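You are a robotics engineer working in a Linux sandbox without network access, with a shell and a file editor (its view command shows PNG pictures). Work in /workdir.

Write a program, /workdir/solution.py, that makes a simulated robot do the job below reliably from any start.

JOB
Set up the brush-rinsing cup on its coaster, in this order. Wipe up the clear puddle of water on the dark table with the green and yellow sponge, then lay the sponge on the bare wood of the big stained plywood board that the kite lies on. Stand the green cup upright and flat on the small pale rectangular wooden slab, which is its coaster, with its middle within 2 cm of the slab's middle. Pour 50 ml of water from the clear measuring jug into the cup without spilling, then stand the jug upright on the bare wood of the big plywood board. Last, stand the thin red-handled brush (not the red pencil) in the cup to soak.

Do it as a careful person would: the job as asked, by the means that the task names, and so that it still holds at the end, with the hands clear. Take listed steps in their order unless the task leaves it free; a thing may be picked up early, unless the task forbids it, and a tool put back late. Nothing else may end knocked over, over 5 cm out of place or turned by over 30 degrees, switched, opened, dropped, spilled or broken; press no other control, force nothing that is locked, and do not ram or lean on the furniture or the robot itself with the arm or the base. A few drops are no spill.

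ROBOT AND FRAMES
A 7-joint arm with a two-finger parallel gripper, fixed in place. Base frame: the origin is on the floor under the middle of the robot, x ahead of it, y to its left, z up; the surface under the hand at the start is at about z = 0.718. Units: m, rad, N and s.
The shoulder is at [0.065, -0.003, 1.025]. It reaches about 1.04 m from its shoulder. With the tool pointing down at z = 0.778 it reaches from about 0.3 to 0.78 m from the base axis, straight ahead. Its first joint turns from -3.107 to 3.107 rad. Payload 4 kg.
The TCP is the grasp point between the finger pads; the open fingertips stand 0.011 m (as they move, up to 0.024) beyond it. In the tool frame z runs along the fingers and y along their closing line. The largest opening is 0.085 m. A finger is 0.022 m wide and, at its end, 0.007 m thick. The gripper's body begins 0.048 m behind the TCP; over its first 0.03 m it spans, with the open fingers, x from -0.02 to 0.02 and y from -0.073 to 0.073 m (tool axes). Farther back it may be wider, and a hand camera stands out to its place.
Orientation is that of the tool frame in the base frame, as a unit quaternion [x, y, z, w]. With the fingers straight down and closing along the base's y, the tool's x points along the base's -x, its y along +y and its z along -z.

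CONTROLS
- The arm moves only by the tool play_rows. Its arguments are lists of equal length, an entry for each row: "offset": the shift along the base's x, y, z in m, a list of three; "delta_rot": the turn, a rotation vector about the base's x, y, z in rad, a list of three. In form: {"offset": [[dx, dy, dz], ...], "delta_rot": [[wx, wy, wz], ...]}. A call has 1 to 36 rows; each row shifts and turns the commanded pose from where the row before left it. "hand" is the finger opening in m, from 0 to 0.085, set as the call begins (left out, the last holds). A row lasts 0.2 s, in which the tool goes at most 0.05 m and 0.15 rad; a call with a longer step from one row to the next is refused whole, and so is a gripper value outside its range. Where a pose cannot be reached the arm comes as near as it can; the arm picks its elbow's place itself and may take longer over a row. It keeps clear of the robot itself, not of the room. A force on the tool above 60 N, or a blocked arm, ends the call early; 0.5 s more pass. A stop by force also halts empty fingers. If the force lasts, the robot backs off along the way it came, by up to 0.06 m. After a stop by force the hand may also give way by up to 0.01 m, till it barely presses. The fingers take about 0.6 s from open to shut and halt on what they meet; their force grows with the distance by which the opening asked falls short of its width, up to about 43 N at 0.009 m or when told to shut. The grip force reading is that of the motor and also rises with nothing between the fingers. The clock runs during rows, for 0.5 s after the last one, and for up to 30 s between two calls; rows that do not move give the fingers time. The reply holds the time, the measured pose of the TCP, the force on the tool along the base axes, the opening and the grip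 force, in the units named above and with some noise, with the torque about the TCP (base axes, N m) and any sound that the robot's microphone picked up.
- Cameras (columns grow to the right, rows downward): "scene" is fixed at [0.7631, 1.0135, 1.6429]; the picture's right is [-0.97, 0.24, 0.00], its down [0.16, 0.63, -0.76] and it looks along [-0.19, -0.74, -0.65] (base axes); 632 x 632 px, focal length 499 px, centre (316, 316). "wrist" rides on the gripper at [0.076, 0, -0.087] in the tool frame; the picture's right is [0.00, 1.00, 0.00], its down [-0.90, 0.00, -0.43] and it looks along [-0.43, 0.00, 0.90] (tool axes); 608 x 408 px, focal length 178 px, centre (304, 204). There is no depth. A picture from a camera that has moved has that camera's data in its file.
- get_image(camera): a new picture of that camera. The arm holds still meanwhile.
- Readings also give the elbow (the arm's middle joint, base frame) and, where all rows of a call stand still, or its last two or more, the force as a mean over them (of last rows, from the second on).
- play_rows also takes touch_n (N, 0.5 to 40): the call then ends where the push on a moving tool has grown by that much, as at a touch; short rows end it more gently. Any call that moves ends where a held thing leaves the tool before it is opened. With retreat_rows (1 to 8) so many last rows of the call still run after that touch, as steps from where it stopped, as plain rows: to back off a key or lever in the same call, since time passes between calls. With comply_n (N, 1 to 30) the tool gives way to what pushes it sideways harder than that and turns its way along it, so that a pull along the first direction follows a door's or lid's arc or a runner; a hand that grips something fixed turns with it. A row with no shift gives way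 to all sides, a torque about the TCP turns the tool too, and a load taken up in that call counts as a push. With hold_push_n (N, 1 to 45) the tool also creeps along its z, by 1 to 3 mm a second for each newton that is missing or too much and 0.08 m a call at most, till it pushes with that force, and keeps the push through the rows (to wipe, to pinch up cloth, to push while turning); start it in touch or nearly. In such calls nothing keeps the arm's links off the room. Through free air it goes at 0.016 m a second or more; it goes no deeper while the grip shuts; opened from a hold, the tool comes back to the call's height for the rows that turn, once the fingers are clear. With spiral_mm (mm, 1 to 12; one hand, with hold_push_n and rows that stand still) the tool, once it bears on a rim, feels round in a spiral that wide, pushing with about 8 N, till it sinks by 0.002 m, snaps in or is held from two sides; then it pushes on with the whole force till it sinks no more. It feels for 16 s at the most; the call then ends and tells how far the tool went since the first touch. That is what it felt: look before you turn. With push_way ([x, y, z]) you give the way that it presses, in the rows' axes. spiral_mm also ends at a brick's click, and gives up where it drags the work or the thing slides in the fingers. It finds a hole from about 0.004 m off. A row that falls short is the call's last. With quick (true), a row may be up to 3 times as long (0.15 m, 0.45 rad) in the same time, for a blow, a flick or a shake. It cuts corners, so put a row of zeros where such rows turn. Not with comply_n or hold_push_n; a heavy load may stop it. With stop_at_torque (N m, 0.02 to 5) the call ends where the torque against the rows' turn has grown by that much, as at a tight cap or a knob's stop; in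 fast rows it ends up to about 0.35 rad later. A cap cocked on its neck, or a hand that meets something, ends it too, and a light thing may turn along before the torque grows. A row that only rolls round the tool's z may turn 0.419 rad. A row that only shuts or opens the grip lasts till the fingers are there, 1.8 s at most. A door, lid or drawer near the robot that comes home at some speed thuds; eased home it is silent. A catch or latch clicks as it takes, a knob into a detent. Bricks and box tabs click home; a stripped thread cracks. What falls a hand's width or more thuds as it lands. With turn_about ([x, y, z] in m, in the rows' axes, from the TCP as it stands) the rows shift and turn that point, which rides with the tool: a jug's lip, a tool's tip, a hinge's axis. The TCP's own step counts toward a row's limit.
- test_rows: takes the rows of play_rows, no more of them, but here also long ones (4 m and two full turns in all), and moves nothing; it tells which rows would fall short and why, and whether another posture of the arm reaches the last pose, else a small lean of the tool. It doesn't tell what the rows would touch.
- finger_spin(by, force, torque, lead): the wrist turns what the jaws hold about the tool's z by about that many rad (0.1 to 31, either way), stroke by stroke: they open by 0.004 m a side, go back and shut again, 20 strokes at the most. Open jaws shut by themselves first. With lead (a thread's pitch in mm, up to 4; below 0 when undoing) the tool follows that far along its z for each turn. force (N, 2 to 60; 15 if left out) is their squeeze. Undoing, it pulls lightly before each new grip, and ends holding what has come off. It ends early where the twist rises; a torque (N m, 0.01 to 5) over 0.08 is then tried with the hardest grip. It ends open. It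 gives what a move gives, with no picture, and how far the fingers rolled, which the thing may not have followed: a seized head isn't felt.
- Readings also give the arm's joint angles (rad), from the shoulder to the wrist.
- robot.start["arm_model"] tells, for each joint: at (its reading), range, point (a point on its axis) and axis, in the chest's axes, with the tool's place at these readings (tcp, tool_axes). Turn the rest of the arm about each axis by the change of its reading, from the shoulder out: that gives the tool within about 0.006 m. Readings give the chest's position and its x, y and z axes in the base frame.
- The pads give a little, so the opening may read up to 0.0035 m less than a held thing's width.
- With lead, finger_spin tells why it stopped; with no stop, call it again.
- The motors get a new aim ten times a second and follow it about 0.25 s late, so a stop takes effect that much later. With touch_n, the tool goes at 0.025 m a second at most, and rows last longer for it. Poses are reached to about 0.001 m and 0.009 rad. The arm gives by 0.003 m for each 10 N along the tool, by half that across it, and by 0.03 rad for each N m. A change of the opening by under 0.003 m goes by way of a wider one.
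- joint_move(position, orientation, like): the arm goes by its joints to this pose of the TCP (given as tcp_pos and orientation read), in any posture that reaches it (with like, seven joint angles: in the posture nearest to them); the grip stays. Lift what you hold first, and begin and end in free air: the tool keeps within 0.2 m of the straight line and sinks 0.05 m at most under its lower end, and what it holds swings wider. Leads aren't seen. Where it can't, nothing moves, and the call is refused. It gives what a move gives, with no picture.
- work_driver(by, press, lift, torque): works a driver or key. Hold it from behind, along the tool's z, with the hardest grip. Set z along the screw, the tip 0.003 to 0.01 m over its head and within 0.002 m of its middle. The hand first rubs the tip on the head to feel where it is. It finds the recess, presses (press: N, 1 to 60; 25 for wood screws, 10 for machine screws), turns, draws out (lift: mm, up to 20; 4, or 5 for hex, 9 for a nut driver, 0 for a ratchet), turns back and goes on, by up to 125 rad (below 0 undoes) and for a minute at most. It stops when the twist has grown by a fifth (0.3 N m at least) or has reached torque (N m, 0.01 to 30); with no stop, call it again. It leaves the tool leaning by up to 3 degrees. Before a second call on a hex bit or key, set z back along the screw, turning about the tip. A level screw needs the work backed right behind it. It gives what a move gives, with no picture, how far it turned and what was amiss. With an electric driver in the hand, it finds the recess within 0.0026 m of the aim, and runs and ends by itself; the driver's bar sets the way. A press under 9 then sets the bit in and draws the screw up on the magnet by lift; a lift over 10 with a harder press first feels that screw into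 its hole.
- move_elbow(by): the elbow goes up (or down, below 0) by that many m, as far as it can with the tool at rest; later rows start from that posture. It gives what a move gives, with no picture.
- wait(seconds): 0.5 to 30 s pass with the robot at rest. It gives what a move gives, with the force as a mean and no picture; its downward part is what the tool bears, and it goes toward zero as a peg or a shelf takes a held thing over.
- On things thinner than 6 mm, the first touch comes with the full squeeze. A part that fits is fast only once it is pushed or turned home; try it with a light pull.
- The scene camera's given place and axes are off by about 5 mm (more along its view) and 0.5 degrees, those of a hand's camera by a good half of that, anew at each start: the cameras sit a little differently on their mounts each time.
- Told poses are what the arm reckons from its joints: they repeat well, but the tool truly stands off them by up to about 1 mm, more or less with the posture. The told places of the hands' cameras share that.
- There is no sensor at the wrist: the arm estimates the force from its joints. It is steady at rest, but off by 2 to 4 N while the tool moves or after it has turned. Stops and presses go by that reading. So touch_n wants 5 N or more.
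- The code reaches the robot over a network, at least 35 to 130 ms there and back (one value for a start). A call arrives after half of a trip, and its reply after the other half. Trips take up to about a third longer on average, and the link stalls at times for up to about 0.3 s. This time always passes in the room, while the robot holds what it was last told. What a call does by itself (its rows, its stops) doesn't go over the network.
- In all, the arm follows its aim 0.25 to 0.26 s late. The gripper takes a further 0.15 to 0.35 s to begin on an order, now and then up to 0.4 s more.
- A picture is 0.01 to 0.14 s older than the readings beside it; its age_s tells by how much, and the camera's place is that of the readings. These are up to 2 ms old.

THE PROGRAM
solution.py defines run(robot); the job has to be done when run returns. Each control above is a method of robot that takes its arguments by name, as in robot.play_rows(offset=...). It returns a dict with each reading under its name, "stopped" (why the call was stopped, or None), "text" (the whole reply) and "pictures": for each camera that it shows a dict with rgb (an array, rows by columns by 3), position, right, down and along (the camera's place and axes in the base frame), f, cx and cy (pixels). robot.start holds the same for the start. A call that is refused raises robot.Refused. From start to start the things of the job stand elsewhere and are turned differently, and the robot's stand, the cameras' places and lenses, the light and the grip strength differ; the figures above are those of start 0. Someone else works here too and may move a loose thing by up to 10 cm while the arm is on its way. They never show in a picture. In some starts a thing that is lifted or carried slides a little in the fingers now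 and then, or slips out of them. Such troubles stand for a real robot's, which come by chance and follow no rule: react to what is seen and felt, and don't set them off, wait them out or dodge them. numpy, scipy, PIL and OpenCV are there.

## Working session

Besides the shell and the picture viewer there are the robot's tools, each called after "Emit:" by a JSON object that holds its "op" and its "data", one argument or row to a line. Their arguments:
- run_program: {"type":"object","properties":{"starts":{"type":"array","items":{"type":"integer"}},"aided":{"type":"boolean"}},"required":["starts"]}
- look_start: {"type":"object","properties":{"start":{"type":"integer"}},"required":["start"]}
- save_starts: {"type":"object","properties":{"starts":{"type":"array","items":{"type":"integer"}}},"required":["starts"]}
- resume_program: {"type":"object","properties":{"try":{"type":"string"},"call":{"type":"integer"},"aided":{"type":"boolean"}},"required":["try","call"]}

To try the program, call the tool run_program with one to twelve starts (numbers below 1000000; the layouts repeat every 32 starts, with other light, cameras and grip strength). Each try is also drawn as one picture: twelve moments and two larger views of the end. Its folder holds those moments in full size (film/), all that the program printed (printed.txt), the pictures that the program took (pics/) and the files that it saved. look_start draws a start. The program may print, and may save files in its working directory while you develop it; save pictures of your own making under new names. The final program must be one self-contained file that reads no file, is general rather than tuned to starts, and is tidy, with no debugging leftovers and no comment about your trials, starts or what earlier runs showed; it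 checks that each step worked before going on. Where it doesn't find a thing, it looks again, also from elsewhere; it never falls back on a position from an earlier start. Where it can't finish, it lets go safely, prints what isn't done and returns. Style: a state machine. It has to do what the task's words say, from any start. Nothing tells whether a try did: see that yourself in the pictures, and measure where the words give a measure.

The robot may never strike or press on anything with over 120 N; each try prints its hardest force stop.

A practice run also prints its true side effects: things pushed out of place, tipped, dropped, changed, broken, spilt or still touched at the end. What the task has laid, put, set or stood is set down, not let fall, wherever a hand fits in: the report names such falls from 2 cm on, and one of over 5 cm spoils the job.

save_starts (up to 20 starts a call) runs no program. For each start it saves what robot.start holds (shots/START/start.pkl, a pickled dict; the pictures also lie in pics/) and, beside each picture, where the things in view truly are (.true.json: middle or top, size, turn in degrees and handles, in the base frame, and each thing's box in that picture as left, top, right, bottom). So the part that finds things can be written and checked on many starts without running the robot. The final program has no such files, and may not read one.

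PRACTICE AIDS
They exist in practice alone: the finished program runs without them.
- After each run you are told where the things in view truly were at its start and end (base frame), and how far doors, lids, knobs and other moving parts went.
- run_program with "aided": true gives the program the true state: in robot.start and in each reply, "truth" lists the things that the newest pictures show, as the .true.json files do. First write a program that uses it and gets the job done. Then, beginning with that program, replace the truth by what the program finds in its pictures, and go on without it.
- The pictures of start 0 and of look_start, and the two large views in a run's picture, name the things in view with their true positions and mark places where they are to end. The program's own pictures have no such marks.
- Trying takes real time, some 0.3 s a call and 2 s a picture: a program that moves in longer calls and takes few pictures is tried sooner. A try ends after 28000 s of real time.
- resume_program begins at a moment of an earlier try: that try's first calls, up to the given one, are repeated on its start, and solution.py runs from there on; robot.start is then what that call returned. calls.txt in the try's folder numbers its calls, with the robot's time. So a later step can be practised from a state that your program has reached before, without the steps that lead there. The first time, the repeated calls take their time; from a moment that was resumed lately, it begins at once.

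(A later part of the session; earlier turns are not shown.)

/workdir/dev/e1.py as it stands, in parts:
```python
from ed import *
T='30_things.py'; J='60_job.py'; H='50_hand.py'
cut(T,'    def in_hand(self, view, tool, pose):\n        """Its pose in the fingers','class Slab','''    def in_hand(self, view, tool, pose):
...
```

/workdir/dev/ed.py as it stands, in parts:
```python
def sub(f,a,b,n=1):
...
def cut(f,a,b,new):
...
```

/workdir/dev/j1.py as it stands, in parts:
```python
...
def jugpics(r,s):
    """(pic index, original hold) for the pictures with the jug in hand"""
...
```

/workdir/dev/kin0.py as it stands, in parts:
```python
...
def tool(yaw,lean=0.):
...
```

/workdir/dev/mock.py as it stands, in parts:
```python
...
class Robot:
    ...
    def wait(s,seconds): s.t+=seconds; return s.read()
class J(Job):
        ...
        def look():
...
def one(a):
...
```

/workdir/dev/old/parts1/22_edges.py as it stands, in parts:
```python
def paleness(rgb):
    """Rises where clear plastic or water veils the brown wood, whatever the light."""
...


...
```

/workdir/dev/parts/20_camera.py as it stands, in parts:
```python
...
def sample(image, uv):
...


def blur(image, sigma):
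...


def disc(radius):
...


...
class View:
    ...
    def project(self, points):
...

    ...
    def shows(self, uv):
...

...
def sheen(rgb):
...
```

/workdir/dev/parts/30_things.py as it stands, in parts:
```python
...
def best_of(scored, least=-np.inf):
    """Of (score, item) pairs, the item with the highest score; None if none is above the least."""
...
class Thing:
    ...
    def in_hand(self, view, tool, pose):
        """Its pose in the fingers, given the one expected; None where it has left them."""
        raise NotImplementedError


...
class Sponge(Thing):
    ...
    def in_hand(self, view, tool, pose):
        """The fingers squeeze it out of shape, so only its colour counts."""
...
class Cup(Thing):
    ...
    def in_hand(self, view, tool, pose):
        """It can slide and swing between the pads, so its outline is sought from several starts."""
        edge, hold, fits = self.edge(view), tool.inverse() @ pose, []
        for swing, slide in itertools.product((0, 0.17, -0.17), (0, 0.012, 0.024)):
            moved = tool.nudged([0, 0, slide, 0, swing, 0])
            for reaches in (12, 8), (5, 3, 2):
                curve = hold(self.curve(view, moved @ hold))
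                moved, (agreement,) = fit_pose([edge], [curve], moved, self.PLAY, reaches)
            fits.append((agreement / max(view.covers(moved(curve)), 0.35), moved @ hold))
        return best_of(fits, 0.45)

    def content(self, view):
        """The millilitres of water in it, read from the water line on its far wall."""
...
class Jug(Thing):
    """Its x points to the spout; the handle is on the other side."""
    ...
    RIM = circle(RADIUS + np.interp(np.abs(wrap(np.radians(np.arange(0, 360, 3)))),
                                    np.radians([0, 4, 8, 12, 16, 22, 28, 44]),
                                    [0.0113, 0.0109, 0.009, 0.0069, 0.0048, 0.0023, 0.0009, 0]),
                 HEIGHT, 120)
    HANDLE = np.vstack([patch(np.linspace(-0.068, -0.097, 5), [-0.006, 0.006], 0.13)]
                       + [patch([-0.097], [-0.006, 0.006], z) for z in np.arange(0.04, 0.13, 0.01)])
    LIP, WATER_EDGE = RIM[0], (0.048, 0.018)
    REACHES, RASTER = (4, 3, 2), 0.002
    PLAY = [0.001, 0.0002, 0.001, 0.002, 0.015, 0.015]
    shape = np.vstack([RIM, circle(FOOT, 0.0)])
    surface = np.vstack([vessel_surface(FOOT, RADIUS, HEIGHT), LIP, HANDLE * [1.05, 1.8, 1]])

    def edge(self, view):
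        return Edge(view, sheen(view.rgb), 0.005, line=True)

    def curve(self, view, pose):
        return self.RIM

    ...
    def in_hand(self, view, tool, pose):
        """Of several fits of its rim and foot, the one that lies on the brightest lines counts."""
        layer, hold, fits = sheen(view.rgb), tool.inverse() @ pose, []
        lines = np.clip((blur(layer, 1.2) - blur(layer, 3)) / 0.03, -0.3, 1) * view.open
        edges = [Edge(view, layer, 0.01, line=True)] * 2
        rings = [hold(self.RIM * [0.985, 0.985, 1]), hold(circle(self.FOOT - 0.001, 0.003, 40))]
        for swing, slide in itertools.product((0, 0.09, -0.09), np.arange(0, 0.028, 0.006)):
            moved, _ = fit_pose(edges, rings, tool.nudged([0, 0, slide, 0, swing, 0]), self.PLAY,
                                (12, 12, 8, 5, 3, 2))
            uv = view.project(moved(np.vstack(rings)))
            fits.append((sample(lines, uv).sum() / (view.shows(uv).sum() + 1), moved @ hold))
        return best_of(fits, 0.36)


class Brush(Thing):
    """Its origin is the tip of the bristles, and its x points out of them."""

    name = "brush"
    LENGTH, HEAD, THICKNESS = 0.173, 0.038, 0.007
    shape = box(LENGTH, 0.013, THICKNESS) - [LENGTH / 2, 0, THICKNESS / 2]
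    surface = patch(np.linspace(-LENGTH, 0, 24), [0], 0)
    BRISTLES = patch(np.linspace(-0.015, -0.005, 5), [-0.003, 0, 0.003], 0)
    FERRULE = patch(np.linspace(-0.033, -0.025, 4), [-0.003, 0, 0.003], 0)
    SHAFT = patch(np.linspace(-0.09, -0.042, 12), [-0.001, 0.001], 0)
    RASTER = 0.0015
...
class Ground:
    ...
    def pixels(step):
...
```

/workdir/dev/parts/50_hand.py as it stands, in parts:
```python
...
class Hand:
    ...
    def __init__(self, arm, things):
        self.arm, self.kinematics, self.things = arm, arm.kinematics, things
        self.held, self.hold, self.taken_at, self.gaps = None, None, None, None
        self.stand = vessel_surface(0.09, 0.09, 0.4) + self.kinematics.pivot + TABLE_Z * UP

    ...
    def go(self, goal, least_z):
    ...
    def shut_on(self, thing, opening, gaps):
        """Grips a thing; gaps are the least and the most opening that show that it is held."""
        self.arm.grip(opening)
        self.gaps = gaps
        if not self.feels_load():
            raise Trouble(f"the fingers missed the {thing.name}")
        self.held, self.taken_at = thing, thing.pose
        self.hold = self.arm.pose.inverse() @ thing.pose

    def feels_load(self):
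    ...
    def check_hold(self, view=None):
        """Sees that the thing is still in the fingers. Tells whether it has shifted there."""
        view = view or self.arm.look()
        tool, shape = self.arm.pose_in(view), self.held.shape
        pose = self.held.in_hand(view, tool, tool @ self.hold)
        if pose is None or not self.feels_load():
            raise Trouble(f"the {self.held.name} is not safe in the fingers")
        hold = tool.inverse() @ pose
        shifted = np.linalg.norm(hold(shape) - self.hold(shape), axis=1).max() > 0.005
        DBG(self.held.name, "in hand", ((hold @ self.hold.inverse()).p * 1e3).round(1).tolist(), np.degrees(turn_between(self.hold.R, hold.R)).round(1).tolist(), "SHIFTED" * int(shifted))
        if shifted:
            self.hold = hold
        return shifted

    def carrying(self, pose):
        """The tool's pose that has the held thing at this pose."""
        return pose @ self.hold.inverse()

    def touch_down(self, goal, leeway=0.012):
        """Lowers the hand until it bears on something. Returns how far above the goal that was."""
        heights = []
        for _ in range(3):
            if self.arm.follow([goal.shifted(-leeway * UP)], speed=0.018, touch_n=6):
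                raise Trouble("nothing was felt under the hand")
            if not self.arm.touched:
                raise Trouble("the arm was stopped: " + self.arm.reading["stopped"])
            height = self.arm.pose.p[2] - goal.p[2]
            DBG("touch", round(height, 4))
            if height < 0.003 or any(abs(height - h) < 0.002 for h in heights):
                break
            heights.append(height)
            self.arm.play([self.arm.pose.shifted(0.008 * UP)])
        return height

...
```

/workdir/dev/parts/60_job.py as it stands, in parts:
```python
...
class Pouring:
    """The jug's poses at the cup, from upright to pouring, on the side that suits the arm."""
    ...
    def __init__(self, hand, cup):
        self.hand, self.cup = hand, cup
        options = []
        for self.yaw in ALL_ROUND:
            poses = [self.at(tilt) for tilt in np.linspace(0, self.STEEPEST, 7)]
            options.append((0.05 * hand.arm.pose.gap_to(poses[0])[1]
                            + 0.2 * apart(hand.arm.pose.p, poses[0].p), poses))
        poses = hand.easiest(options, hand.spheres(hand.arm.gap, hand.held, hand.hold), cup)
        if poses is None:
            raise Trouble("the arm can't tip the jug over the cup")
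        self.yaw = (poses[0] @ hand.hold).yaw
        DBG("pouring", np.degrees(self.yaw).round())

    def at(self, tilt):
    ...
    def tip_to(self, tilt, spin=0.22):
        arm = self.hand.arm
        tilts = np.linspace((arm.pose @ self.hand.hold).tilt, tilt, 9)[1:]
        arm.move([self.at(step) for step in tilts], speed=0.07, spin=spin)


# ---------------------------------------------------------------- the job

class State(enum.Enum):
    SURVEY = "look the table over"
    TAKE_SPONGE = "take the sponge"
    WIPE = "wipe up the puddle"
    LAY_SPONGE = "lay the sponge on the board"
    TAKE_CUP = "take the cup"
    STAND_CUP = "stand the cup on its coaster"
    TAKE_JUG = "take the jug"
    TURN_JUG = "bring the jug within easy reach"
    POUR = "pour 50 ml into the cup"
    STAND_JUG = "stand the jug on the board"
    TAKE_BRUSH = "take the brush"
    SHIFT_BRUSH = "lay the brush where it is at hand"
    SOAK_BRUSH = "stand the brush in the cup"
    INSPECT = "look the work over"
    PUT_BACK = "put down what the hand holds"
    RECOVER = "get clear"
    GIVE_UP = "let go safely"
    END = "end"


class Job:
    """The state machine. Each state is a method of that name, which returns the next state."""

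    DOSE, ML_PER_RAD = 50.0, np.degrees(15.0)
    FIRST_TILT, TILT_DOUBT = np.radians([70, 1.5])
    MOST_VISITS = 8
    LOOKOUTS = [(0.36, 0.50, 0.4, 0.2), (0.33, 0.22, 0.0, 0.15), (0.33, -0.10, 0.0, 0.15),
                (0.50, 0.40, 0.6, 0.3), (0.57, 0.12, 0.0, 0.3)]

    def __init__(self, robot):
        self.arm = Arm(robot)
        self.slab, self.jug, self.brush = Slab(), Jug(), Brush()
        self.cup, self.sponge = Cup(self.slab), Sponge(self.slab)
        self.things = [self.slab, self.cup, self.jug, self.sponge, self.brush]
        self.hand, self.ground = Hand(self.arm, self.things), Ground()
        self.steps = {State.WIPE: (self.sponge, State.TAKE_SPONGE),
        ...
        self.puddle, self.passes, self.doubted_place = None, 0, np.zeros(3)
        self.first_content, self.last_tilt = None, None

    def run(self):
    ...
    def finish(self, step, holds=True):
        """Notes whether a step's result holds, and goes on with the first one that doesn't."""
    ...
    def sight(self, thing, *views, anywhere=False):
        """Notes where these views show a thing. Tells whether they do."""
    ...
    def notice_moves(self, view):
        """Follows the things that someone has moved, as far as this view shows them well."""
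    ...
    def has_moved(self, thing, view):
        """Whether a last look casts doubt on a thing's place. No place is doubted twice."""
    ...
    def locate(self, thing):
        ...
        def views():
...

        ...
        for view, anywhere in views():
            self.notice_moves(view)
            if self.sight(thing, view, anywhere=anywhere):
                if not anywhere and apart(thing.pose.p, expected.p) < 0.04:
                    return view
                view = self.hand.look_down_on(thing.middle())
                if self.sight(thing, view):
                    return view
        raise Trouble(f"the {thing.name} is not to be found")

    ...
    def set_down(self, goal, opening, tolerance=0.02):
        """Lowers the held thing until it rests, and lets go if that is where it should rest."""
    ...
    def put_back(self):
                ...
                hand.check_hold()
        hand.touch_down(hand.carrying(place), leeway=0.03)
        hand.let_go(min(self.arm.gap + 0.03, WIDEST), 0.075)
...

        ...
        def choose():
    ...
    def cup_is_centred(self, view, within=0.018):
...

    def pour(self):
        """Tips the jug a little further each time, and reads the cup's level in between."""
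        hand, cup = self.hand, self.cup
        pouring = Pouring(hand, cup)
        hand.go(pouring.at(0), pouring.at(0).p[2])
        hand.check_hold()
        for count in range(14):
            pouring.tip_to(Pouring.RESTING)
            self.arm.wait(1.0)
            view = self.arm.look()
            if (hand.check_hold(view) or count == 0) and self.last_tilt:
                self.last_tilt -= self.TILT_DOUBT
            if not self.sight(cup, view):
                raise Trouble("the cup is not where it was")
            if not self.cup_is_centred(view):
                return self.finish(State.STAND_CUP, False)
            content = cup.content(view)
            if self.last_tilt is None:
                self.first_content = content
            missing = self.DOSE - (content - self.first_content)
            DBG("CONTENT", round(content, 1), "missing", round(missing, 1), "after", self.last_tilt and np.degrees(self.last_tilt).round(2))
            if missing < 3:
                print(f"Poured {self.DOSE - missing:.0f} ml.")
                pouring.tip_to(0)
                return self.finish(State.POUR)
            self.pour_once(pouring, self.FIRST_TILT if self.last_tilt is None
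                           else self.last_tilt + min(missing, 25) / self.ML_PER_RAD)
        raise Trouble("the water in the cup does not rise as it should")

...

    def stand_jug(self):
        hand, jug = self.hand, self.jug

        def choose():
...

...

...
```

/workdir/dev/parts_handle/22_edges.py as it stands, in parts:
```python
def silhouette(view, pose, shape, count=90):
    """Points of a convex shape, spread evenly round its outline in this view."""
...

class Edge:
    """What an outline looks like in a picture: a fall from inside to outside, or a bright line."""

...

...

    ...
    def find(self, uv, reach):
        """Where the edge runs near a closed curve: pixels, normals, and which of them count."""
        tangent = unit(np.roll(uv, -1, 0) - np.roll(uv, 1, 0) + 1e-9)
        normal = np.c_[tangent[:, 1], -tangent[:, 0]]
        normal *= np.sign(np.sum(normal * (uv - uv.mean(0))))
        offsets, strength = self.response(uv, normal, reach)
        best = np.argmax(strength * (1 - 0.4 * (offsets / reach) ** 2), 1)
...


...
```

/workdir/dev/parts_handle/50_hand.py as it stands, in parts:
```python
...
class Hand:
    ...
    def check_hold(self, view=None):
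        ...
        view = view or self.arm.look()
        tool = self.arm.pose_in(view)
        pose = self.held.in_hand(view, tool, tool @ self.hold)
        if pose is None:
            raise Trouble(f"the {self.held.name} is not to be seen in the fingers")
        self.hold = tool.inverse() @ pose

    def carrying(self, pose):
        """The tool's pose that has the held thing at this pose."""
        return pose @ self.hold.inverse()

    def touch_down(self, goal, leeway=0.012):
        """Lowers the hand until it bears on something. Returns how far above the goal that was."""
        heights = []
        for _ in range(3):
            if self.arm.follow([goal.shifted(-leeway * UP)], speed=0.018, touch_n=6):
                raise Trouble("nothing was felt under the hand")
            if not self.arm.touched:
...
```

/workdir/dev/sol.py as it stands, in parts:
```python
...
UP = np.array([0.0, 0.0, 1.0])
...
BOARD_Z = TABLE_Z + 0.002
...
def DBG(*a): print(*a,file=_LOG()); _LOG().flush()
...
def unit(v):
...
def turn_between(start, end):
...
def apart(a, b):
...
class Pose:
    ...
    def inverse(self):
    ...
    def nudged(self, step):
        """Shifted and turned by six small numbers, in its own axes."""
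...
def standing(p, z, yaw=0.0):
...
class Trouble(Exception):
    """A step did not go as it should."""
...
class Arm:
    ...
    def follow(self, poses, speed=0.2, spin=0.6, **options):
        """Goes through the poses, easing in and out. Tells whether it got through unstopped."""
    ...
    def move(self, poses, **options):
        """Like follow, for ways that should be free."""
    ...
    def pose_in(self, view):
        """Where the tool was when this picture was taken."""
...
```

```bash
cd /workdir/dev; cat > e.py <<'E'
from ed import *
sub('22_edges.py','''class Edge:''','''def normals(uv):
    """Unit vectors that point out of a closed curve of pixels."""
    tangent = unit(np.roll(uv, -1, 0) - np.roll(uv, 1, 0) + 1e-9)
    normal = np.c_[tangent[:, 1], -tangent[:, 0]]
    return normal * np.sign(np.sum(normal * (uv - uv.mean(0))))


class Edge:''')
sub('22_edges.py','''        tangent = unit(np.roll(uv, -1, 0) - np.roll(uv, 1, 0) + 1e-9)
        normal = np.c_[tangent[:, 1], -tangent[:, 0]]
        normal *= np.sign(np.sum(normal * (uv - uv.mean(0))))
''','''        normal = normals(uv)
''')
sub('30_things.py','''    PLAY = [0.001, 0.0002, 0.001, 0.002, 0.015, 0.015]
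''','')
cut('30_things.py','''        """Of several fits of its rim and foot''','''

class Brush''','''        """Tries the ways it can swing and slide: its outline veils the ground, its rim glints."""
        def likeness(moved, outline):
            uv = view.project(moved(outline))
            out, shown = 2.5 * normals(uv), view.shows(uv)
            veil = np.clip((sample(pale, uv - out) - sample(pale, uv + out)) / 0.08, -0.3, 1)
            uv = view.project(moved(self.RIM * [0.985, 0.985, 1]))
            lengths = np.linalg.norm(uv - np.roll(uv, 1, 0), axis=1) * view.shows(uv)
            return (veil @ shown / (shown.sum() + 3)
                    + 2 * sample(glints, uv) @ lengths / (lengths.sum() + 20))

        pale, layer = blur(paleness(view.rgb), 1.0), sheen(view.rgb)
        glints = np.clip((blur(layer, 0.8) - blur(layer, 2.5)) / 0.05, 0, 1)
        glints = cv2.dilate(glints * cv2.erode(view.open, disc(3)), disc(2))
        glints = blur(glints, 1.0) - blur(glints, 8.0)
        hold, scored = tool.inverse() @ pose, []
        for swing, slide in itertools.product(np.radians(range(-30, 31, 2)), np.arange(0, 0.04, 0.002)):
            moves = [tool.nudged([0, 0, slide, 0, swing, twist]) @ hold
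                     for twist in np.radians([0, 1.5, -1.5, 3, -3])]
            outline = silhouette(view, moves[0], self.shape, 160)
            scored += [(likeness(moved, outline) - 0.3 * abs(swing) - 4 * slide, moved)
                       for moved in moves]
        return best_of(scored, 0.5)
''')
sub('30_things.py','''        """Its pose in the fingers, given the one expected; None where it has left them."""''','''        """Its pose in the fingers, given that without any slip; None where it has left them."""''')
sub('30_things.py','(0, 0.012, 0.024)):','(0, 0.011, 0.022, 0.033)):')
sub('50_hand.py','''        self.held, self.hold, self.taken_at, self.gaps = None, None, None, None
''','''        self.held, self.taken_at, self.gaps = None, None, None
        self.hold = self.first_hold = None
''')
sub('50_hand.py','''        self.hold = self.arm.pose.inverse() @ thing.pose
''','''        self.hold = self.first_hold = self.arm.pose.inverse() @ thing.pose
''')
cut('50_hand.py','''        tool, shape = self.arm.pose_in(view), self.held.shape''','''    def carrying''','''        tool = self.arm.pose_in(view)
        pose = self.held.in_hand(view, tool, tool @ self.first_hold)
        if pose is None or not self.feels_load():
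            raise Trouble(f"the {self.held.name} is not safe in the fingers")
        hold = tool.inverse() @ pose
        shifted = self.shift_from(hold) > 0.006
        DBG(self.held.name, "in hand", ((hold @ self.first_hold.inverse()).p * 1e3).round(1).tolist(), np.degrees(turn_between(self.first_hold.R, hold.R)).round(1).tolist(), "SHIFTED" * int(shifted))
        if shifted:
            self.hold = hold
        return shifted

    def shift_from(self, hold):
        """How far, at most, the held thing's parts are from where that hold would have them."""
        return np.linalg.norm(hold(self.held.shape) - self.hold(self.held.shape), axis=1).max()

''')
cut('50_hand.py','''    def touch_down''','''            height = self.arm''','''    def touch_down(self, goal):
        """Lowers the hand until it bears on something. Returns how far above the goal that was."""
        leeway = 0.015 + (self.shift_from(self.first_hold) if self.held else 0)
        heights = []
        for _ in range(3):
            unstopped = self.arm.follow([goal.shifted(-leeway * UP)], speed=0.018, touch_n=6)
            if not unstopped and not self.arm.touched:
                raise Trouble("the arm was stopped: " + self.arm.reading["stopped"])
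''')
sub('60_job.py','hand.touch_down(hand.carrying(place), leeway=0.03)','hand.touch_down(hand.carrying(place))')
cut('60_job.py','''    def pour(self):''','''    def stand_jug''','''    def pour(self):
        """Tips the jug a little further each time, and reads the cup's level in between."""
        hand, cup = self.hand, self.cup
        pouring = Pouring(hand, cup)
        hand.go(pouring.at(0), pouring.at(0).p[2])
        hand.check_hold()
        self.dosing.doubt_tilt()
        for _ in range(14):
            pouring.tip_to(Pouring.RESTING)
            self.arm.wait(1.0)
            view = self.arm.look()
            hand.check_hold(view)
            if not self.sight(cup, view):
                raise Trouble("the cup is not where it was")
            if not self.cup_is_centred(view):
                return self.finish(State.STAND_CUP, False)
            self.dosing.note(cup.content(view))
            if self.dosing.is_done():
                print(f"Poured {self.dosing.poured:.0f} ml.")
                pouring.tip_to(0)
                return self.finish(State.POUR)
            pouring.tip_to(Pouring.READY)
            if not self.has_moved(cup, self.arm.look()):
                pouring.pour_at(self.dosing.next_tilt(pouring.last_tilt()))
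        raise Trouble("the water in the cup does not rise as it should")

''')
sub('60_job.py','''        self.hand, self.cup = hand, cup
''','''        self.hand, self.cup, self.last_pose = hand, cup, None
''')
sub('60_job.py','''        arm.move([self.at(step) for step in tilts], speed=0.07, spin=spin)
''','''        arm.move([self.at(step) for step in tilts], speed=0.07, spin=spin)

    def pour_at(self, tilt):
        """Tips the jug this far, lets the water run off, and tips it back."""
        arm = self.hand.arm
        try:
            self.tip_to(tilt, spin=0.06)
            arm.wait(3.0)
            self.last_pose = arm.pose
        finally:
            self.tip_to(self.READY, spin=0.12)
        arm.wait(1.0)

    def last_tilt(self):
        """The tilt of the last pour, had the jug then sat in the fingers as it does now."""
        return (self.last_pose @ self.hand.hold).tilt if self.last_pose else self.STEEPEST


class Dosing:
    """Keeps count of the millilitres poured, and tells how far to tip the jug next."""

    DOSE, TOLERANCE, LARGEST_STEP = 50.0, 3.5, 22.0
    ML_PER_RAD = np.degrees(15.0)
    FIRST_TILT, TILT_DOUBT = np.radians([70, 2])

    def __init__(self):
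        self.first_content, self.poured, self.tilt, self.stalls = None, 0.0, None, 0

    def note(self, content):
        if self.tilt is None:
            self.first_content = content
        else:
            before, self.poured = self.poured, content - self.first_content
            self.stalls = self.stalls + 1 if self.poured < before + 1.5 else 0
        DBG("CONTENT", round(content, 1), "poured", round(self.poured, 1), "after", self.tilt and np.degrees(self.tilt).round(2))

    def is_done(self):
        return self.poured > self.DOSE - self.TOLERANCE

    def doubt_tilt(self):
        """In a new grip, the same tilt may be a steeper one."""
        if self.tilt is not None:
            self.tilt -= self.TILT_DOUBT

    def next_tilt(self, last_at_most):
        if self.tilt is None:
            self.tilt = self.FIRST_TILT
        else:
            step = min(self.DOSE - self.poured + 2.5 * min(self.stalls, 2), self.LARGEST_STEP)
            self.tilt = min(min(self.tilt, last_at_most) + step / self.ML_PER_RAD, Pouring.STEEPEST)
        return self.tilt
''')
sub('60_job.py','''    DOSE, ML_PER_RAD = 50.0, np.degrees(15.0)
    FIRST_TILT, TILT_DOUBT = np.radians([70, 1.5])
''','')
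sub('60_job.py','''        self.first_content, self.last_tilt = None, None
''','''        self.dosing = Dosing()
''')
sub('60_job.py','''        self.notice_moves(view)
        if hand.check_hold(view) or apart(choose(), spot) > 0.015:
            return State.STAND_JUG
        self.set_down(goal, 0.035)''','''        self.notice_moves(view)
        if apart(choose(), spot) > 0.015:
            return State.STAND_JUG
        if hand.check_hold(view):
            goal = hand.carrying(standing(spot, BOARD_Z, (self.arm.pose @ hand.hold).yaw))
            self.arm.move([goal.shifted(0.035 * UP)], **hand.pace)
        self.set_down(goal, 0.035)''')
E
python e.py; sh build.sh; cat > j4.py <<'E'
from j1 import *
import time
for s in eval(sys.argv[1]):
    V,P=jugpics(17,s); o=[]
    for i,h in P:
        v=V[i]
        if (v.tool@h).tilt>0.6: continue
        t=time.process_time(); p=Jug().in_hand(v,v.tool,v.tool@h); hh=v.tool.inverse()@p
        o.append('%d:%d/%d'%(i,round((hh@h.inverse()).p[2]*1e3),round(np.degrees(turn_between(h.R,hh.R))[1])))
    print(s,round(time.process_time()-t,1),' '.join(o))
E
python j4.py "[14,3,10]" > o1.txt & python j4.py "[11,12,16]" > o2.txt; wait; cat o1.txt o2.txt; cat mock.py
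```

```text
14 0.5 31:2/0 32:0/0 33:0/0 35:0/0 37:0/4 39:0/4 41:2/2 42:2/2 43:4/2 44:4/2 45:10/0 46:12/0 47:10/0 48:10/0 49:12/-2 50:12/0 51:12/0 52:10/-2 53:16/0 54:16/0 55:16/0 56:16/0 57:16/0 58:16/0 59:16/0 60:16/0
3 0.5 31:2/0 32:0/0 33:2/0 35:0/0 37:2/2 39:2/2 41:2/2 42:2/2 43:2/2 44:2/2 45:2/2 46:2/2 53:2/-2 54:2/0
10 0.5 31:4/0 32:2/0 33:4/0 35:4/0 37:4/0 39:2/0 40:4/0
11 0.5 37:2/0 38:2/0 39:2/0 41:2/2 43:2/2 45:2/4 47:2/4 49:2/4 51:2/6 53:2/6 55:2/6 57:0/6 59:2/4 61:2/4 62:10/0 63:8/0 64:8/0 65:6/0
12 0.5 33:0/0 34:0/0 35:2/0 37:0/0 39:2/0 41:0/0 42:0/0 43:0/0
16 0.5 35:0/-2 36:0/0 37:0/-2 39:0/0 41:0/0 43:0/0 44:0/2
"""Planning test: true places instead of vision, my own kinematics instead of the robot."""
from common import *
import sol,sys,time,io,contextlib
from sol import *
sol.DBG=lambda *a:0; sol.DBG_READING=lambda *a:0; sol.DBG_PIC=lambda *a:0
class Refused(Exception): pass
class Robot:
    Refused=Refused
    def __init__(s,d):
        s.start=d; s.K=Kinematics(d); s.K.low-=.08; s.K.high+=.08
        s.q=np.array(d['joint angles']); s.pose=s.K.forward(s.q)[0]; s.gap=.085; s.t=0; s.short=0
        s.start=dict(d,**s.read())
    def read(s,stopped=None):
        return {'t':s.t,'tcp_pos':s.pose.p,'orientation':Rotation.from_matrix(s.pose.R).as_quat(),'joint angles':s.q,'finger_gap':s.gap,'finger_force':5,'stopped':stopped,'text':stopped or ''}
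    def play_rows(s,offset,delta_rot,hand=None,touch_n=None):
        assert len(offset)<=36
        if hand is not None: s.gap=hand
        for o,r in zip(offset,delta_rot):
            if np.linalg.norm(o)>.05 or np.linalg.norm(r)>.15: raise Refused('row too long')
            p=Pose(s.pose.p+o,turn(r)@s.pose.R); q=s.K.solve(p,s.q); s.t+=.2
            if q is None: return s.read('fell short')
            s.pose,s.q=p,q; s.job.watch()
        s.t+=.6
        return s.read()
    def joint_move(s,position,orientation,like):
        s.pose=Pose(position,Rotation.from_quat(orientation).as_matrix()); s.q=np.array(like); s.t+=3; return s.read()
    def wait(s,seconds): s.t+=seconds; return s.read()
class J(Job):
    def setup(s,t,seed):
        rng=np.random.default_rng(seed); R=np.radians
        by=t['plywood work board'].get('top',t['plywood work board'].get('centre'))[1]; s.by=by
        g=lambda n:(np.array(t[n]['centre']),R(t[n]['yaw']))
        c,y=g('dye sample board'); s.slab.pose=standing(c,TABLE_Z,y+R(90))
        c,y=g('rinse cup'); s.cup.pose=standing(c,TABLE_Z)
        k=np.array(t['sponge']['corners'])[:,:2]; c=t['sponge']['centre']; y=bearing(max(k[0]+k[1]-k[2]-k[3],k[0]+k[3]-k[1]-k[2],key=np.linalg.norm)); s.sponge.pose=standing(c,TABLE_Z,y)
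        c,y=g('measuring jug'); s.jug.pose=standing(c-.016*heading(y),TABLE_Z,y+np.pi)
        c,y=g('glue brush'); s.brush.pose=standing(c+.0865*heading(y),TABLE_Z+.0035,y)
        s.pud=np.load('puddle.npy')+[0,by]
        G=s.ground.grid
        s.ground.table=(G.x>.195)&((G.x<.585)|(G.y>by+.45))&(G.y>by-.3)&(G.y<by+.68)&~((G.x>.44)&(G.y<by+.01))&(G.x<.72)
        s.ground.board=(G.x>.625)&(G.x<.8)&(G.y>by-.1)&(G.y<by+.32)&(G.distance_to([.713,by+.113])>.014)&(G.distance_to([.725,by-.035])>.01)
        s.moved=''
        if seed:
            th=s.things[seed%5]; old=th.pose; s.moved=th.name
            for _ in range(200):
                th.pose=Pose(old.p+rng.uniform(.05,.1)*heading(rng.uniform(0,7)),turn(rng.uniform(-.4,.4)*UP*(th is not s.cup))@old.R)
                P=th.pose(th.surface)
                if s.hand.obstacles(th).query(P)[0].min()>.01 and P[:,0].min()>.2 and P[:,0].max()<.65 and cKDTree(s.pud).query(P[:,:2])[0].min()>.005: break
            else: th.pose=old
        s.arm.robot.job=s; s.least=(1,''); s.trace=[]
        def look():
            v=s.arm.foresee(s.arm.pose); v.told=v.pose; v.open=np.zeros_like(v.open); v.open[2:-2,2:-2]=1; v.hide_fingers(s.arm.gap); s.arm.newest=v; return v
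        s.arm.look=look
        h=s.hand
        h.check_hold=lambda view=None:None
        def touch(goal,leeway=0): s.arm.move([goal]); return 0.
        h.touch_down=touch
        so=h.shut_on
        h.shut_on=lambda th,o,gaps: so(th,max(o,(gaps[0]+gaps[1])/2) if th is not s.sponge else o,gaps)
        s.ground.map_board=lambda v:None
        s.slab.looks_right=lambda *a:True; Thing.seems_unmoved=Brush.seems_unmoved=lambda *a:True; s.brush.stands_in=lambda *a:True
        s.cup.fit=lambda v,p:(p,1.); s.cup.content=lambda v:65+max(0,np.degrees(s.last_tilt or 0)-69)*12.5
    def watch(s):
        h=s.hand; r=h.room([s.arm.robot.pose],h.spheres(s.arm.gap,h.held,h.hold) if h.held in (s.jug,) else hand_spheres(s.arm.gap)[[7,8,16,17,18,19,20,21,22,23,24]],h.obstacles(s.slab))[0]
        s.least=min(s.least,(round(float(r),3),s.trace[-1] if s.trace else ''))
    def survey(s): s.puddle=s.pud; list(s.lookouts()); return s.next_state()
    def sight(s,thing,*views,**k): return max(v.covers(thing.body()) for v in views)>.6
    def notice_moves(s,v): pass
    def water_left(s):
        sol.find_water=lambda *a:[]
        return Job.water_left(s)
for st in State:
    n=st.name.lower()
    if hasattr(J,n):
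        def mk(f,n):
            def w(s): s.trace.append(n); return f(s)
            return w
        setattr(J,n,mk(getattr(J,n),n))
def one(a):
    s,seed=a; d,t=load(s); j=J(Robot(d)); j.setup(t,seed); o=io.StringIO(); t0=time.time()
    with contextlib.redirect_stdout(o): j.run()
    L=[l for l in dict.fromkeys(o.getvalue().splitlines()) if not l.startswith(('Poured','The job is done'))]; L=[l[10:] if l[0]=='C' else 'FAIL' for l in L]
    return s,seed,j.moved,[x for x in j.trace if x in('turn_jug','shift_brush')],j.least,round(time.time()-t0),L
if __name__=='__main__':
    import multiprocessing as mp
    jobs=eval(sys.argv[1]); n=0; T=0; tj=sb=0
    for r in mp.Pool(2).imap(one,jobs):
        n+=1; T=max(T,r[5]); tj+='turn_jug' in r[3]; sb+='shift_brush' in r[3]
        if r[-1] or r[4][0]<.002 or len(r[3])>len(set(r[3])): print(*r,flush=True)
    print(n,'runs; longest',T,'turn',tj,'shift',sb)
```

```bash
cd /workdir/dev; cat > e.py <<'E'
from ed import *
sub('60_job.py','''            hand.check_hold(view)
            if not self.sight(cup, view):''','''            if hand.check_hold(view) and hand.shift_from(hand.first_hold) > 0.025:
                raise Trouble("the jug has slid too far in the fingers")
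            if not self.sight(cup, view):''')
E
python e.py; sed -i 's/s.last_tilt or 0/s.dosing.tilt or 0/' mock.py; sh build.sh; cp sol.py ../solution.py; python mock.py "[(s,0) for s in range(0,32,4)]"; cat md.py
```

```text
8 runs; longest 11 turn 2 shift 0
import mock,sys,numpy as np
from sol import *
s,seed,state=int(sys.argv[1]),int(sys.argv[2]),sys.argv[3]
d,t=mock.load(s); j=mock.J(mock.Robot(d)); j.setup(t,seed); j.MOST_VISITS=int(sys.argv[4]) if len(sys.argv)>4 else 3
w=j.hand.way_to; K=j.arm.kinematics; n=[0]
def way(goal,z):
    r=w(goal,z)
    if j.trace[-1]==state and n[0]<6:
        n[0]+=1; q=K.solve(goal); print('way',bool(r),K.polar(j.arm.pose).round(2),j.arm.joints.round(1),'->',K.polar(goal).round(2),None if q is None else q.round(1),round(z,2),r and K.trace(r,j.arm.joints)[-1].round(1))
    return r
j.hand.way_to=way; j.run(); print({t.name:(t.pose.p[:2].round(2).tolist(),round(t.pose.yaw,1)) for t in j.things})
```

Emit:
{"op": "run_program", "data": {
  "starts": [14,18,21,22,24,25]
}}

```text
start 14: the program ran to its end; ended at 356 s after 183 calls; force stops 0; side effects: none; picture: runs/018_start14/film.png
truly, at the start (base frame, m): sponge middle [0.394, -0.074, 0.734]; plywood work board top [0.91, 0.07, 0.72], turned -90.0 degrees; rinse cup middle [0.306, 0.487, 0.761], turned 117.0 degrees; dye sample board middle [0.35, 0.3, 0.722], turned -90.0 degrees; measuring jug middle [0.539, 0.531, 0.79], turned -101.0 degrees; glue brush middle [0.325, 0.104, 0.721], turned 80.0 degrees; paper offcut middle [0.49, -0.037, 0.72], its own corners [[0.468, 0.002, 0.718], [0.478, -0.05, 0.722], [0.507, -0.08, 0.718], [0.499, 0.024, 0.718]], 100% lying open; paper offcut middle [0.522, -0.003, 0.719], its own corners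 [[0.5, 0.027, 0.718], [0.469, 0.004, 0.718], [0.558, -0.036, 0.718], [0.555, -0.003, 0.718]], 100% lying open; paper offcut middle [0.523, -0.085, 0.72], its own corners [[0.502, -0.077, 0.719], [0.507, -0.087, 0.719], [0.545, -0.1, 0.718], [0.531, -0.078, 0.718]], 100% lying open; paper offcut middle [0.552, 0.03, 0.719], its own corners [[0.532, 0.043, 0.723], [0.535, 0.006, 0.719], [0.567, -0.005, 0.718], [0.568, 0.054, 0.718]], 100% lying open; paper offcut middle [0.485, -0.108, 0.72], its own corners [[0.449, -0.094, 0.718], [0.46, -0.12, 0.718], [0.494, -0.123, 0.721], [0.518, -0.095, 0.718]], 100% lying open; paper offcut middle [0.547, -0.064, 0.72], its own corners [[0.542, -0.039, 0.718], [0.533, -0.08, 0.718], [0.558, -0.073, 0.72], [0.559, -0.053, 0.718]], 100% lying open; line spool middle [0.505, -0.178, 0.738], turned -70.0 degrees; small open bag middle [0.505, -0.178, 0.734]
truly, at the end (base frame, m): sponge middle [0.703, 0.107, 0.736]; plywood work board top [0.91, 0.07, 0.72], turned -90.0 degrees; rinse cup middle [0.351, 0.3, 0.77], turned 116.0 degrees; dye sample board middle [0.35, 0.3, 0.722], turned -90.0 degrees; measuring jug middle [0.669, 0.295, 0.792], turned 173.0 degrees; glue brush middle [0.362, 0.277, 0.802], turned 118.0 degrees; paper offcut middle [0.552, 0.03, 0.719], its own corners [[0.532, 0.043, 0.723], [0.535, 0.006, 0.719], [0.567, -0.005, 0.718], [0.568, 0.054, 0.718]], 100% lying open; paper scrap middle [0.713, 0.183, 0.721], its own corners [[0.7, 0.187, 0.72], [0.715, 0.17, 0.72], [0.724, 0.176, 0.72], [0.712, 0.197, 0.72]], 100% lying open; paper offcut middle [0.522, -0.003, 0.719], its own corners [[0.5, 0.027, 0.718], [0.469, 0.004, 0.718], [0.558, -0.036, 0.718], [0.555, -0.003, 0.718]], 100% lying open;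 paper offcut middle [0.547, -0.064, 0.72], its own corners [[0.542, -0.039, 0.718], [0.533, -0.08, 0.718], [0.558, -0.073, 0.72], [0.559, -0.053, 0.718]], 100% lying open; paper offcut middle [0.49, -0.037, 0.72], its own corners [[0.468, 0.002, 0.718], [0.478, -0.05, 0.722], [0.507, -0.08, 0.718], [0.499, 0.024, 0.718]], 100% lying open; paper offcut middle [0.523, -0.085, 0.72], its own corners [[0.502, -0.077, 0.719], [0.507, -0.087, 0.719], [0.545, -0.1, 0.718], [0.531, -0.078, 0.718]], 100% lying open; glue jar middle [0.818, 0.246, 0.766], turned -58.0 degrees; paper offcut middle [0.485, -0.108, 0.72], its own corners [[0.449, -0.094, 0.718], [0.46, -0.12, 0.718], [0.494, -0.123, 0.721], [0.518, -0.095, 0.718]], 100% lying open; line spool middle [0.505, -0.178, 0.738], turned -70.0 degrees; small open bag middle [0.505, -0.178, 0.734]
Poured 48 ml.
The job is done.

start 18: the program ran to its end; ended at 409 s after 215 calls; force stops 0; side effects: none; picture: runs/018_start18/film.png
truly, at the start (base frame, m): sponge middle [0.248, -0.2, 0.734]; plywood work board top [0.91, -0.03, 0.72], turned -90.0 degrees; rinse cup middle [0.306, 0.399, 0.761], turned -53.0 degrees; dye sample board middle [0.35, 0.2, 0.722], turned -90.0 degrees; measuring jug middle [0.49, 0.426, 0.79], turned -139.0 degrees; glue brush middle [0.37, 0.119, 0.721], turned -2.0 degrees
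truly, at the end (base frame, m): sponge middle [0.702, 0.009, 0.736]; plywood work board top [0.91, -0.03, 0.72], turned -90.0 degrees; rinse cup middle [0.352, 0.2, 0.77], turned -52.0 degrees; dye sample board middle [0.351, 0.2, 0.722], turned -90.0 degrees; measuring jug middle [0.689, 0.218, 0.792], turned 164.0 degrees; glue brush middle [0.347, 0.224, 0.802], turned -79.0 degrees; paper offcut middle [0.552, -0.07, 0.719], its own corners [[0.532, -0.057, 0.723], [0.535, -0.094, 0.719], [0.567, -0.105, 0.718], [0.568, -0.046, 0.718]], 100% lying open; paper scrap middle [0.713, 0.083, 0.721], its own corners [[0.7, 0.087, 0.72], [0.715, 0.07, 0.72], [0.724, 0.076, 0.72], [0.712, 0.097, 0.72]], 100% lying open; paper offcut middle [0.522, -0.103, 0.719], its own corners [[0.5, -0.073, 0.718], [0.469, -0.096, 0.718], [0.558, -0.136, 0.718], [0.555, -0.103, 0.718]], 100% lying open; paper offcut middle [0.547, -0.164, 0.72], its own corners [[0.542, -0.139, 0.718], [0.533, -0.18, 0.718], [0.558, -0.173, 0.72], [0.559, -0.153, 0.718]], 100% lying open; paper offcut middle [0.49, -0.137, 0.72], its own corners [[0.468, -0.098, 0.718], [0.478, -0.15, 0.722], [0.507, -0.18, 0.718], [0.499, -0.076, 0.718]], 100% lying open; glue jar middle [0.818, 0.146, 0.766], turned -58.0 degrees; paper offcut middle [0.523, -0.185, 0.72], its own corners [[0.502, -0.177, 0.719], [0.507, -0.187, 0.719], [0.545, -0.2, 0.718], [0.531, -0.178, 0.718]], 100% lying open; paper offcut middle [0.485, -0.208, 0.72], its own corners [[0.449, -0.194, 0.718], [0.46, -0.22, 0.718], [0.494, -0.223, 0.721], [0.518, -0.195, 0.718]], 100% lying open; line spool middle [0.505, -0.278, 0.738], turned -70.0 degrees; small open bag middle [0.505, -0.278, 0.734]
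Poured 49 ml.
Could not stand the brush in the cup: the arm was stopped: stopped in row 8: the held thing left the tool; the commanded pose is now the measured one
The brush has left the fingers.
The job is done.

start 21: the program ran to its end; ended at 339 s after 182 calls; force stops 0; side effects: none; picture: runs/018_start21/film.png
truly, at the start (base frame, m): sponge middle [0.407, 0.008, 0.734]; plywood work board top [0.91, 0.07, 0.72], turned -90.0 degrees; rinse cup middle [0.319, 0.482, 0.761], turned -93.0 degrees; dye sample board middle [0.35, 0.3, 0.722], turned -90.0 degrees; measuring jug middle [0.527, 0.517, 0.79], turned 129.0 degrees; glue brush middle [0.344, 0.137, 0.721], turned -22.0 degrees
truly, at the end (base frame, m): sponge middle [0.701, 0.108, 0.736]; plywood work board top [0.91, 0.07, 0.72], turned -90.0 degrees; rinse cup middle [0.351, 0.301, 0.77], turned -93.0 degrees; dye sample board middle [0.35, 0.3, 0.722], turned -90.0 degrees; measuring jug middle [0.682, 0.279, 0.792], turned -125.0 degrees; glue brush middle [0.341, 0.323, 0.802], turned -69.0 degrees; paper offcut middle [0.552, 0.03, 0.719], its own corners [[0.532, 0.043, 0.723], [0.535, 0.006, 0.719], [0.567, -0.005, 0.718], [0.568, 0.055, 0.718]], 100% lying open; paper scrap middle [0.713, 0.183, 0.721], its own corners [[0.7, 0.188, 0.72], [0.715, 0.17, 0.72], [0.724, 0.176, 0.72], [0.712, 0.197, 0.72]], 100% lying open; paper offcut middle [0.522, -0.003, 0.719], its own corners [[0.5, 0.027, 0.718], [0.469, 0.005, 0.718], [0.558, -0.036, 0.718], [0.555, -0.003, 0.718]], 100% lying open; paper offcut middle [0.547, -0.064, 0.72], its own corners [[0.542, -0.039, 0.718], [0.533, -0.08, 0.718], [0.558, -0.073, 0.72], [0.559, -0.053, 0.718]], 100%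 lying open; paper offcut middle [0.49, -0.037, 0.72], its own corners [[0.468, 0.002, 0.718], [0.478, -0.05, 0.722], [0.507, -0.08, 0.718], [0.499, 0.024, 0.718]], 100% lying open; paper offcut middle [0.523, -0.085, 0.72], its own corners [[0.502, -0.077, 0.719], [0.507, -0.087, 0.719], [0.545, -0.099, 0.718], [0.531, -0.078, 0.718]], 100% lying open; glue jar middle [0.818, 0.246, 0.766], turned -58.0 degrees; paper offcut middle [0.485, -0.108, 0.72], its own corners [[0.449, -0.094, 0.718], [0.46, -0.12, 0.718], [0.494, -0.123, 0.721], [0.518, -0.095, 0.718]], 100% lying open; line spool middle [0.505, -0.178, 0.738], turned -70.0 degrees; small open bag middle [0.505, -0.178, 0.734]
Poured 47 ml.
The job is done.

start 22: the program ran to its end; ended at 308 s after 161 calls; force stops 0; side effects: none; picture: runs/018_start22/film.png
truly, at the start (base frame, m): sponge middle [0.362, -0.147, 0.734]; plywood work board top [0.91, -0.08, 0.72], turned -90.0 degrees; rinse cup middle [0.32, 0.35, 0.761], turned -90.0 degrees; dye sample board middle [0.35, 0.15, 0.722], turned -90.0 degrees; measuring jug middle [0.55, 0.341, 0.79], turned -19.0 degrees; glue brush middle [0.378, 0.034, 0.721], turned 166.0 degrees
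truly, at the end (base frame, m): sponge middle [0.697, -0.043, 0.736]; plywood work board top [0.91, -0.08, 0.72], turned -90.0 degrees; rinse cup middle [0.35, 0.15, 0.77], turned -91.0 degrees; dye sample board middle [0.35, 0.15, 0.722], turned -90.0 degrees; measuring jug middle [0.692, 0.127, 0.792], turned -134.0 degrees; glue brush middle [0.367, 0.132, 0.802], turned 132.0 degrees; paper offcut middle [0.552, -0.12, 0.719], its own corners [[0.532, -0.107, 0.723], [0.535, -0.144, 0.719], [0.567, -0.155, 0.718], [0.568, -0.096, 0.718]], 100% lying open; paper scrap middle [0.713, 0.033, 0.721], its own corners [[0.7, 0.037, 0.72], [0.715, 0.02, 0.72], [0.724, 0.026, 0.72], [0.712, 0.047, 0.72]], 100% lying open; paper offcut middle [0.522, -0.153, 0.719], its own corners [[0.5, -0.123, 0.718], [0.469, -0.146, 0.718], [0.558, -0.186, 0.718], [0.555, -0.153, 0.718]], 100% lying open; paper offcut middle [0.547, -0.214, 0.72], its own corners [[0.542, -0.189, 0.718], [0.533, -0.23, 0.718], [0.558, -0.223, 0.72], [0.559, -0.203, 0.718]], 100% lying open; paper offcut middle [0.49, -0.187, 0.72], its own corners [[0.468, -0.148, 0.718], [0.478, -0.2, 0.722], [0.507, -0.23, 0.718], [0.499, -0.126, 0.718]], 100% lying open; glue jar middle [0.818, 0.096, 0.766], turned -58.0 degrees; paper offcut middle [0.523, -0.235, 0.72], its own corners [[0.502, -0.227, 0.719], [0.507, -0.237, 0.719], [0.545, -0.25, 0.718], [0.531, -0.228, 0.718]], 100% lying open; paper offcut middle [0.485, -0.258, 0.72], its own corners [[0.449, -0.244, 0.718], [0.46, -0.27, 0.718], [0.494, -0.273, 0.721], [0.518, -0.245, 0.718]], 100% lying open; line spool middle [0.505, -0.328, 0.738], turned -70.0 degrees; small open bag middle [0.505, -0.328, 0.734]
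Poured 51 ml.
The job is done.

start 24: the program ran to its end; ended at 346 s after 177 calls; force stops 0; side effects: none; picture: runs/018_start24/film.png
truly, at the start (base frame, m): sponge middle [0.249, -0.198, 0.734]; plywood work board top [0.91, -0.13, 0.72], turned -90.0 degrees; rinse cup middle [0.32, 0.3, 0.761], turned -90.0 degrees; dye sample board middle [0.35, 0.1, 0.722], turned -90.0 degrees; measuring jug middle [0.487, 0.352, 0.79], turned 37.0 degrees; glue brush middle [0.409, -0.083, 0.721], turned -155.0 degrees; paper offcut middle [0.552, -0.17, 0.719], its own corners [[0.532, -0.157, 0.723], [0.535, -0.194, 0.719], [0.567, -0.205, 0.718], [0.568, -0.146, 0.718]], 100% lying open; paper offcut middle [0.522, -0.203, 0.719], its own corners [[0.5, -0.173, 0.718], [0.469, -0.196, 0.718], [0.558, -0.236, 0.718], [0.555, -0.203, 0.718]], 100% lying open; paper offcut middle [0.49, -0.237, 0.72], its own corners [[0.468, -0.198, 0.718], [0.478, -0.25, 0.722], [0.507, -0.28, 0.718], [0.499, -0.176, 0.718]], 100% lying open; paper scrap middle [0.713, -0.017, 0.721], its own corners [[0.7, -0.013, 0.72], [0.715, -0.03, 0.72], [0.724, -0.024, 0.72], [0.712, -0.003, 0.72]], 100% lying open
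truly, at the end (base frame, m): sponge middle [0.699, -0.094, 0.736]; plywood work board top [0.91, -0.13, 0.72], turned -90.0 degrees; rinse cup middle [0.351, 0.099, 0.77], turned -90.0 degrees; dye sample board middle [0.35, 0.1, 0.722], turned -90.0 degrees; measuring jug middle [0.69, 0.083, 0.792], turned -144.0 degrees; glue brush middle [0.348, 0.122, 0.802], turned -80.0 degrees; paper offcut middle [0.552, -0.17, 0.719], its own corners [[0.532, -0.157, 0.723], [0.535, -0.194, 0.719], [0.567, -0.205, 0.718], [0.568, -0.146, 0.718]], 100% lying open; paper scrap middle [0.713, -0.017, 0.721], its own corners [[0.7, -0.013, 0.72], [0.715, -0.03, 0.72], [0.724, -0.024, 0.72], [0.712, -0.003, 0.72]], 100% lying open; paper offcut middle [0.522, -0.203, 0.719], its own corners [[0.5, -0.173, 0.718], [0.469, -0.196, 0.718], [0.558, -0.236, 0.718], [0.555, -0.203, 0.718]], 100% lying open; paper offcut middle [0.547, -0.264, 0.72], its own corners [[0.542, -0.239, 0.718], [0.533, -0.28, 0.718], [0.558, -0.273, 0.72], [0.559, -0.253, 0.718]], 100% lying open; paper offcut middle [0.49, -0.237, 0.72], its own corners [[0.468, -0.198, 0.718], [0.478, -0.25, 0.722], [0.507, -0.28, 0.718], [0.499, -0.176, 0.718]], 100% lying open; glue jar middle [0.818, 0.046, 0.766], turned -58.0 degrees; paper offcut middle [0.523, -0.285, 0.72], its own corners [[0.502, -0.277, 0.719], [0.507, -0.287, 0.719], [0.545, -0.3, 0.718], [0.531, -0.278, 0.718]], 100% lying open; paper offcut middle [0.485, -0.308, 0.72], its own corners [[0.449, -0.294, 0.718], [0.46, -0.32, 0.718], [0.494, -0.323, 0.721], [0.518, -0.295, 0.718]], 100% lying open; line spool middle [0.505, -0.378, 0.738], turned -70.0 degrees; glue jar cap middle [0.903, 0.027, 0.727], turned -90.0 degrees
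Poured 49 ml.
The job is done.

start 25: the program ran to its end; ended at 406 s after 200 calls; force stops 0; side effects: none; picture: runs/018_start25/film.png
truly, at the start (base frame, m): sponge middle [0.307, -0.07, 0.734]; plywood work board top [0.91, 0.07, 0.72], turned -90.0 degrees; rinse cup middle [0.314, 0.481, 0.761], turned 160.0 degrees; dye sample board middle [0.35, 0.3, 0.722], turned -90.0 degrees; measuring jug middle [0.396, 0.618, 0.79], turned 177.0 degrees; glue brush middle [0.412, 0.143, 0.721], turned -43.0 degrees
truly, at the end (base frame, m): sponge middle [0.698, 0.106, 0.736]; plywood work board top [0.91, 0.07, 0.72], turned -90.0 degrees; rinse cup middle [0.35, 0.3, 0.77], turned 164.0 degrees; dye sample board middle [0.35, 0.3, 0.722], turned -90.0 degrees; measuring jug middle [0.678, 0.276, 0.792], turned -125.0 degrees; glue brush middle [0.331, 0.316, 0.802], turned -42.0 degrees; paper offcut middle [0.552, 0.03, 0.719], its own corners [[0.532, 0.043, 0.723], [0.535, 0.006, 0.719], [0.567, -0.005, 0.718], [0.568, 0.054, 0.718]], 100% lying open; paper offcut middle [0.522, -0.003, 0.719], its own corners [[0.5, 0.027, 0.718], [0.469, 0.004, 0.718], [0.558, -0.036, 0.718], [0.555, -0.003, 0.718]], 100% lying open; paper scrap middle [0.713, 0.183, 0.721], its own corners [[0.7, 0.187, 0.72], [0.715, 0.17, 0.72], [0.724, 0.176, 0.72], [0.712, 0.197, 0.72]], 100% lying open; paper offcut middle [0.547, -0.064, 0.72], its own corners [[0.542, -0.039, 0.718], [0.533, -0.08, 0.718], [0.558, -0.073, 0.72], [0.559, -0.053, 0.718]], 100% lying open; paper offcut middle [0.49, -0.037, 0.72], its own corners [[0.468, 0.002, 0.718], [0.478, -0.05, 0.722], [0.507, -0.08, 0.718], [0.499, 0.024, 0.718]], 100% lying open;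 paper offcut middle [0.523, -0.085, 0.72], its own corners [[0.502, -0.077, 0.719], [0.507, -0.087, 0.719], [0.545, -0.1, 0.718], [0.531, -0.078, 0.718]], 100% lying open; glue jar middle [0.818, 0.246, 0.766], turned -58.0 degrees; paper offcut middle [0.485, -0.108, 0.72], its own corners [[0.449, -0.094, 0.718], [0.46, -0.12, 0.718], [0.494, -0.123, 0.721], [0.518, -0.095, 0.718]], 100% lying open; line spool middle [0.505, -0.178, 0.738], turned -70.0 degrees; small open bag middle [0.505, -0.178, 0.734]
Could not take the cup: the cup is not safe in the fingers
The cup has left the fingers.
Poured 50 ml.
The job is done.
```

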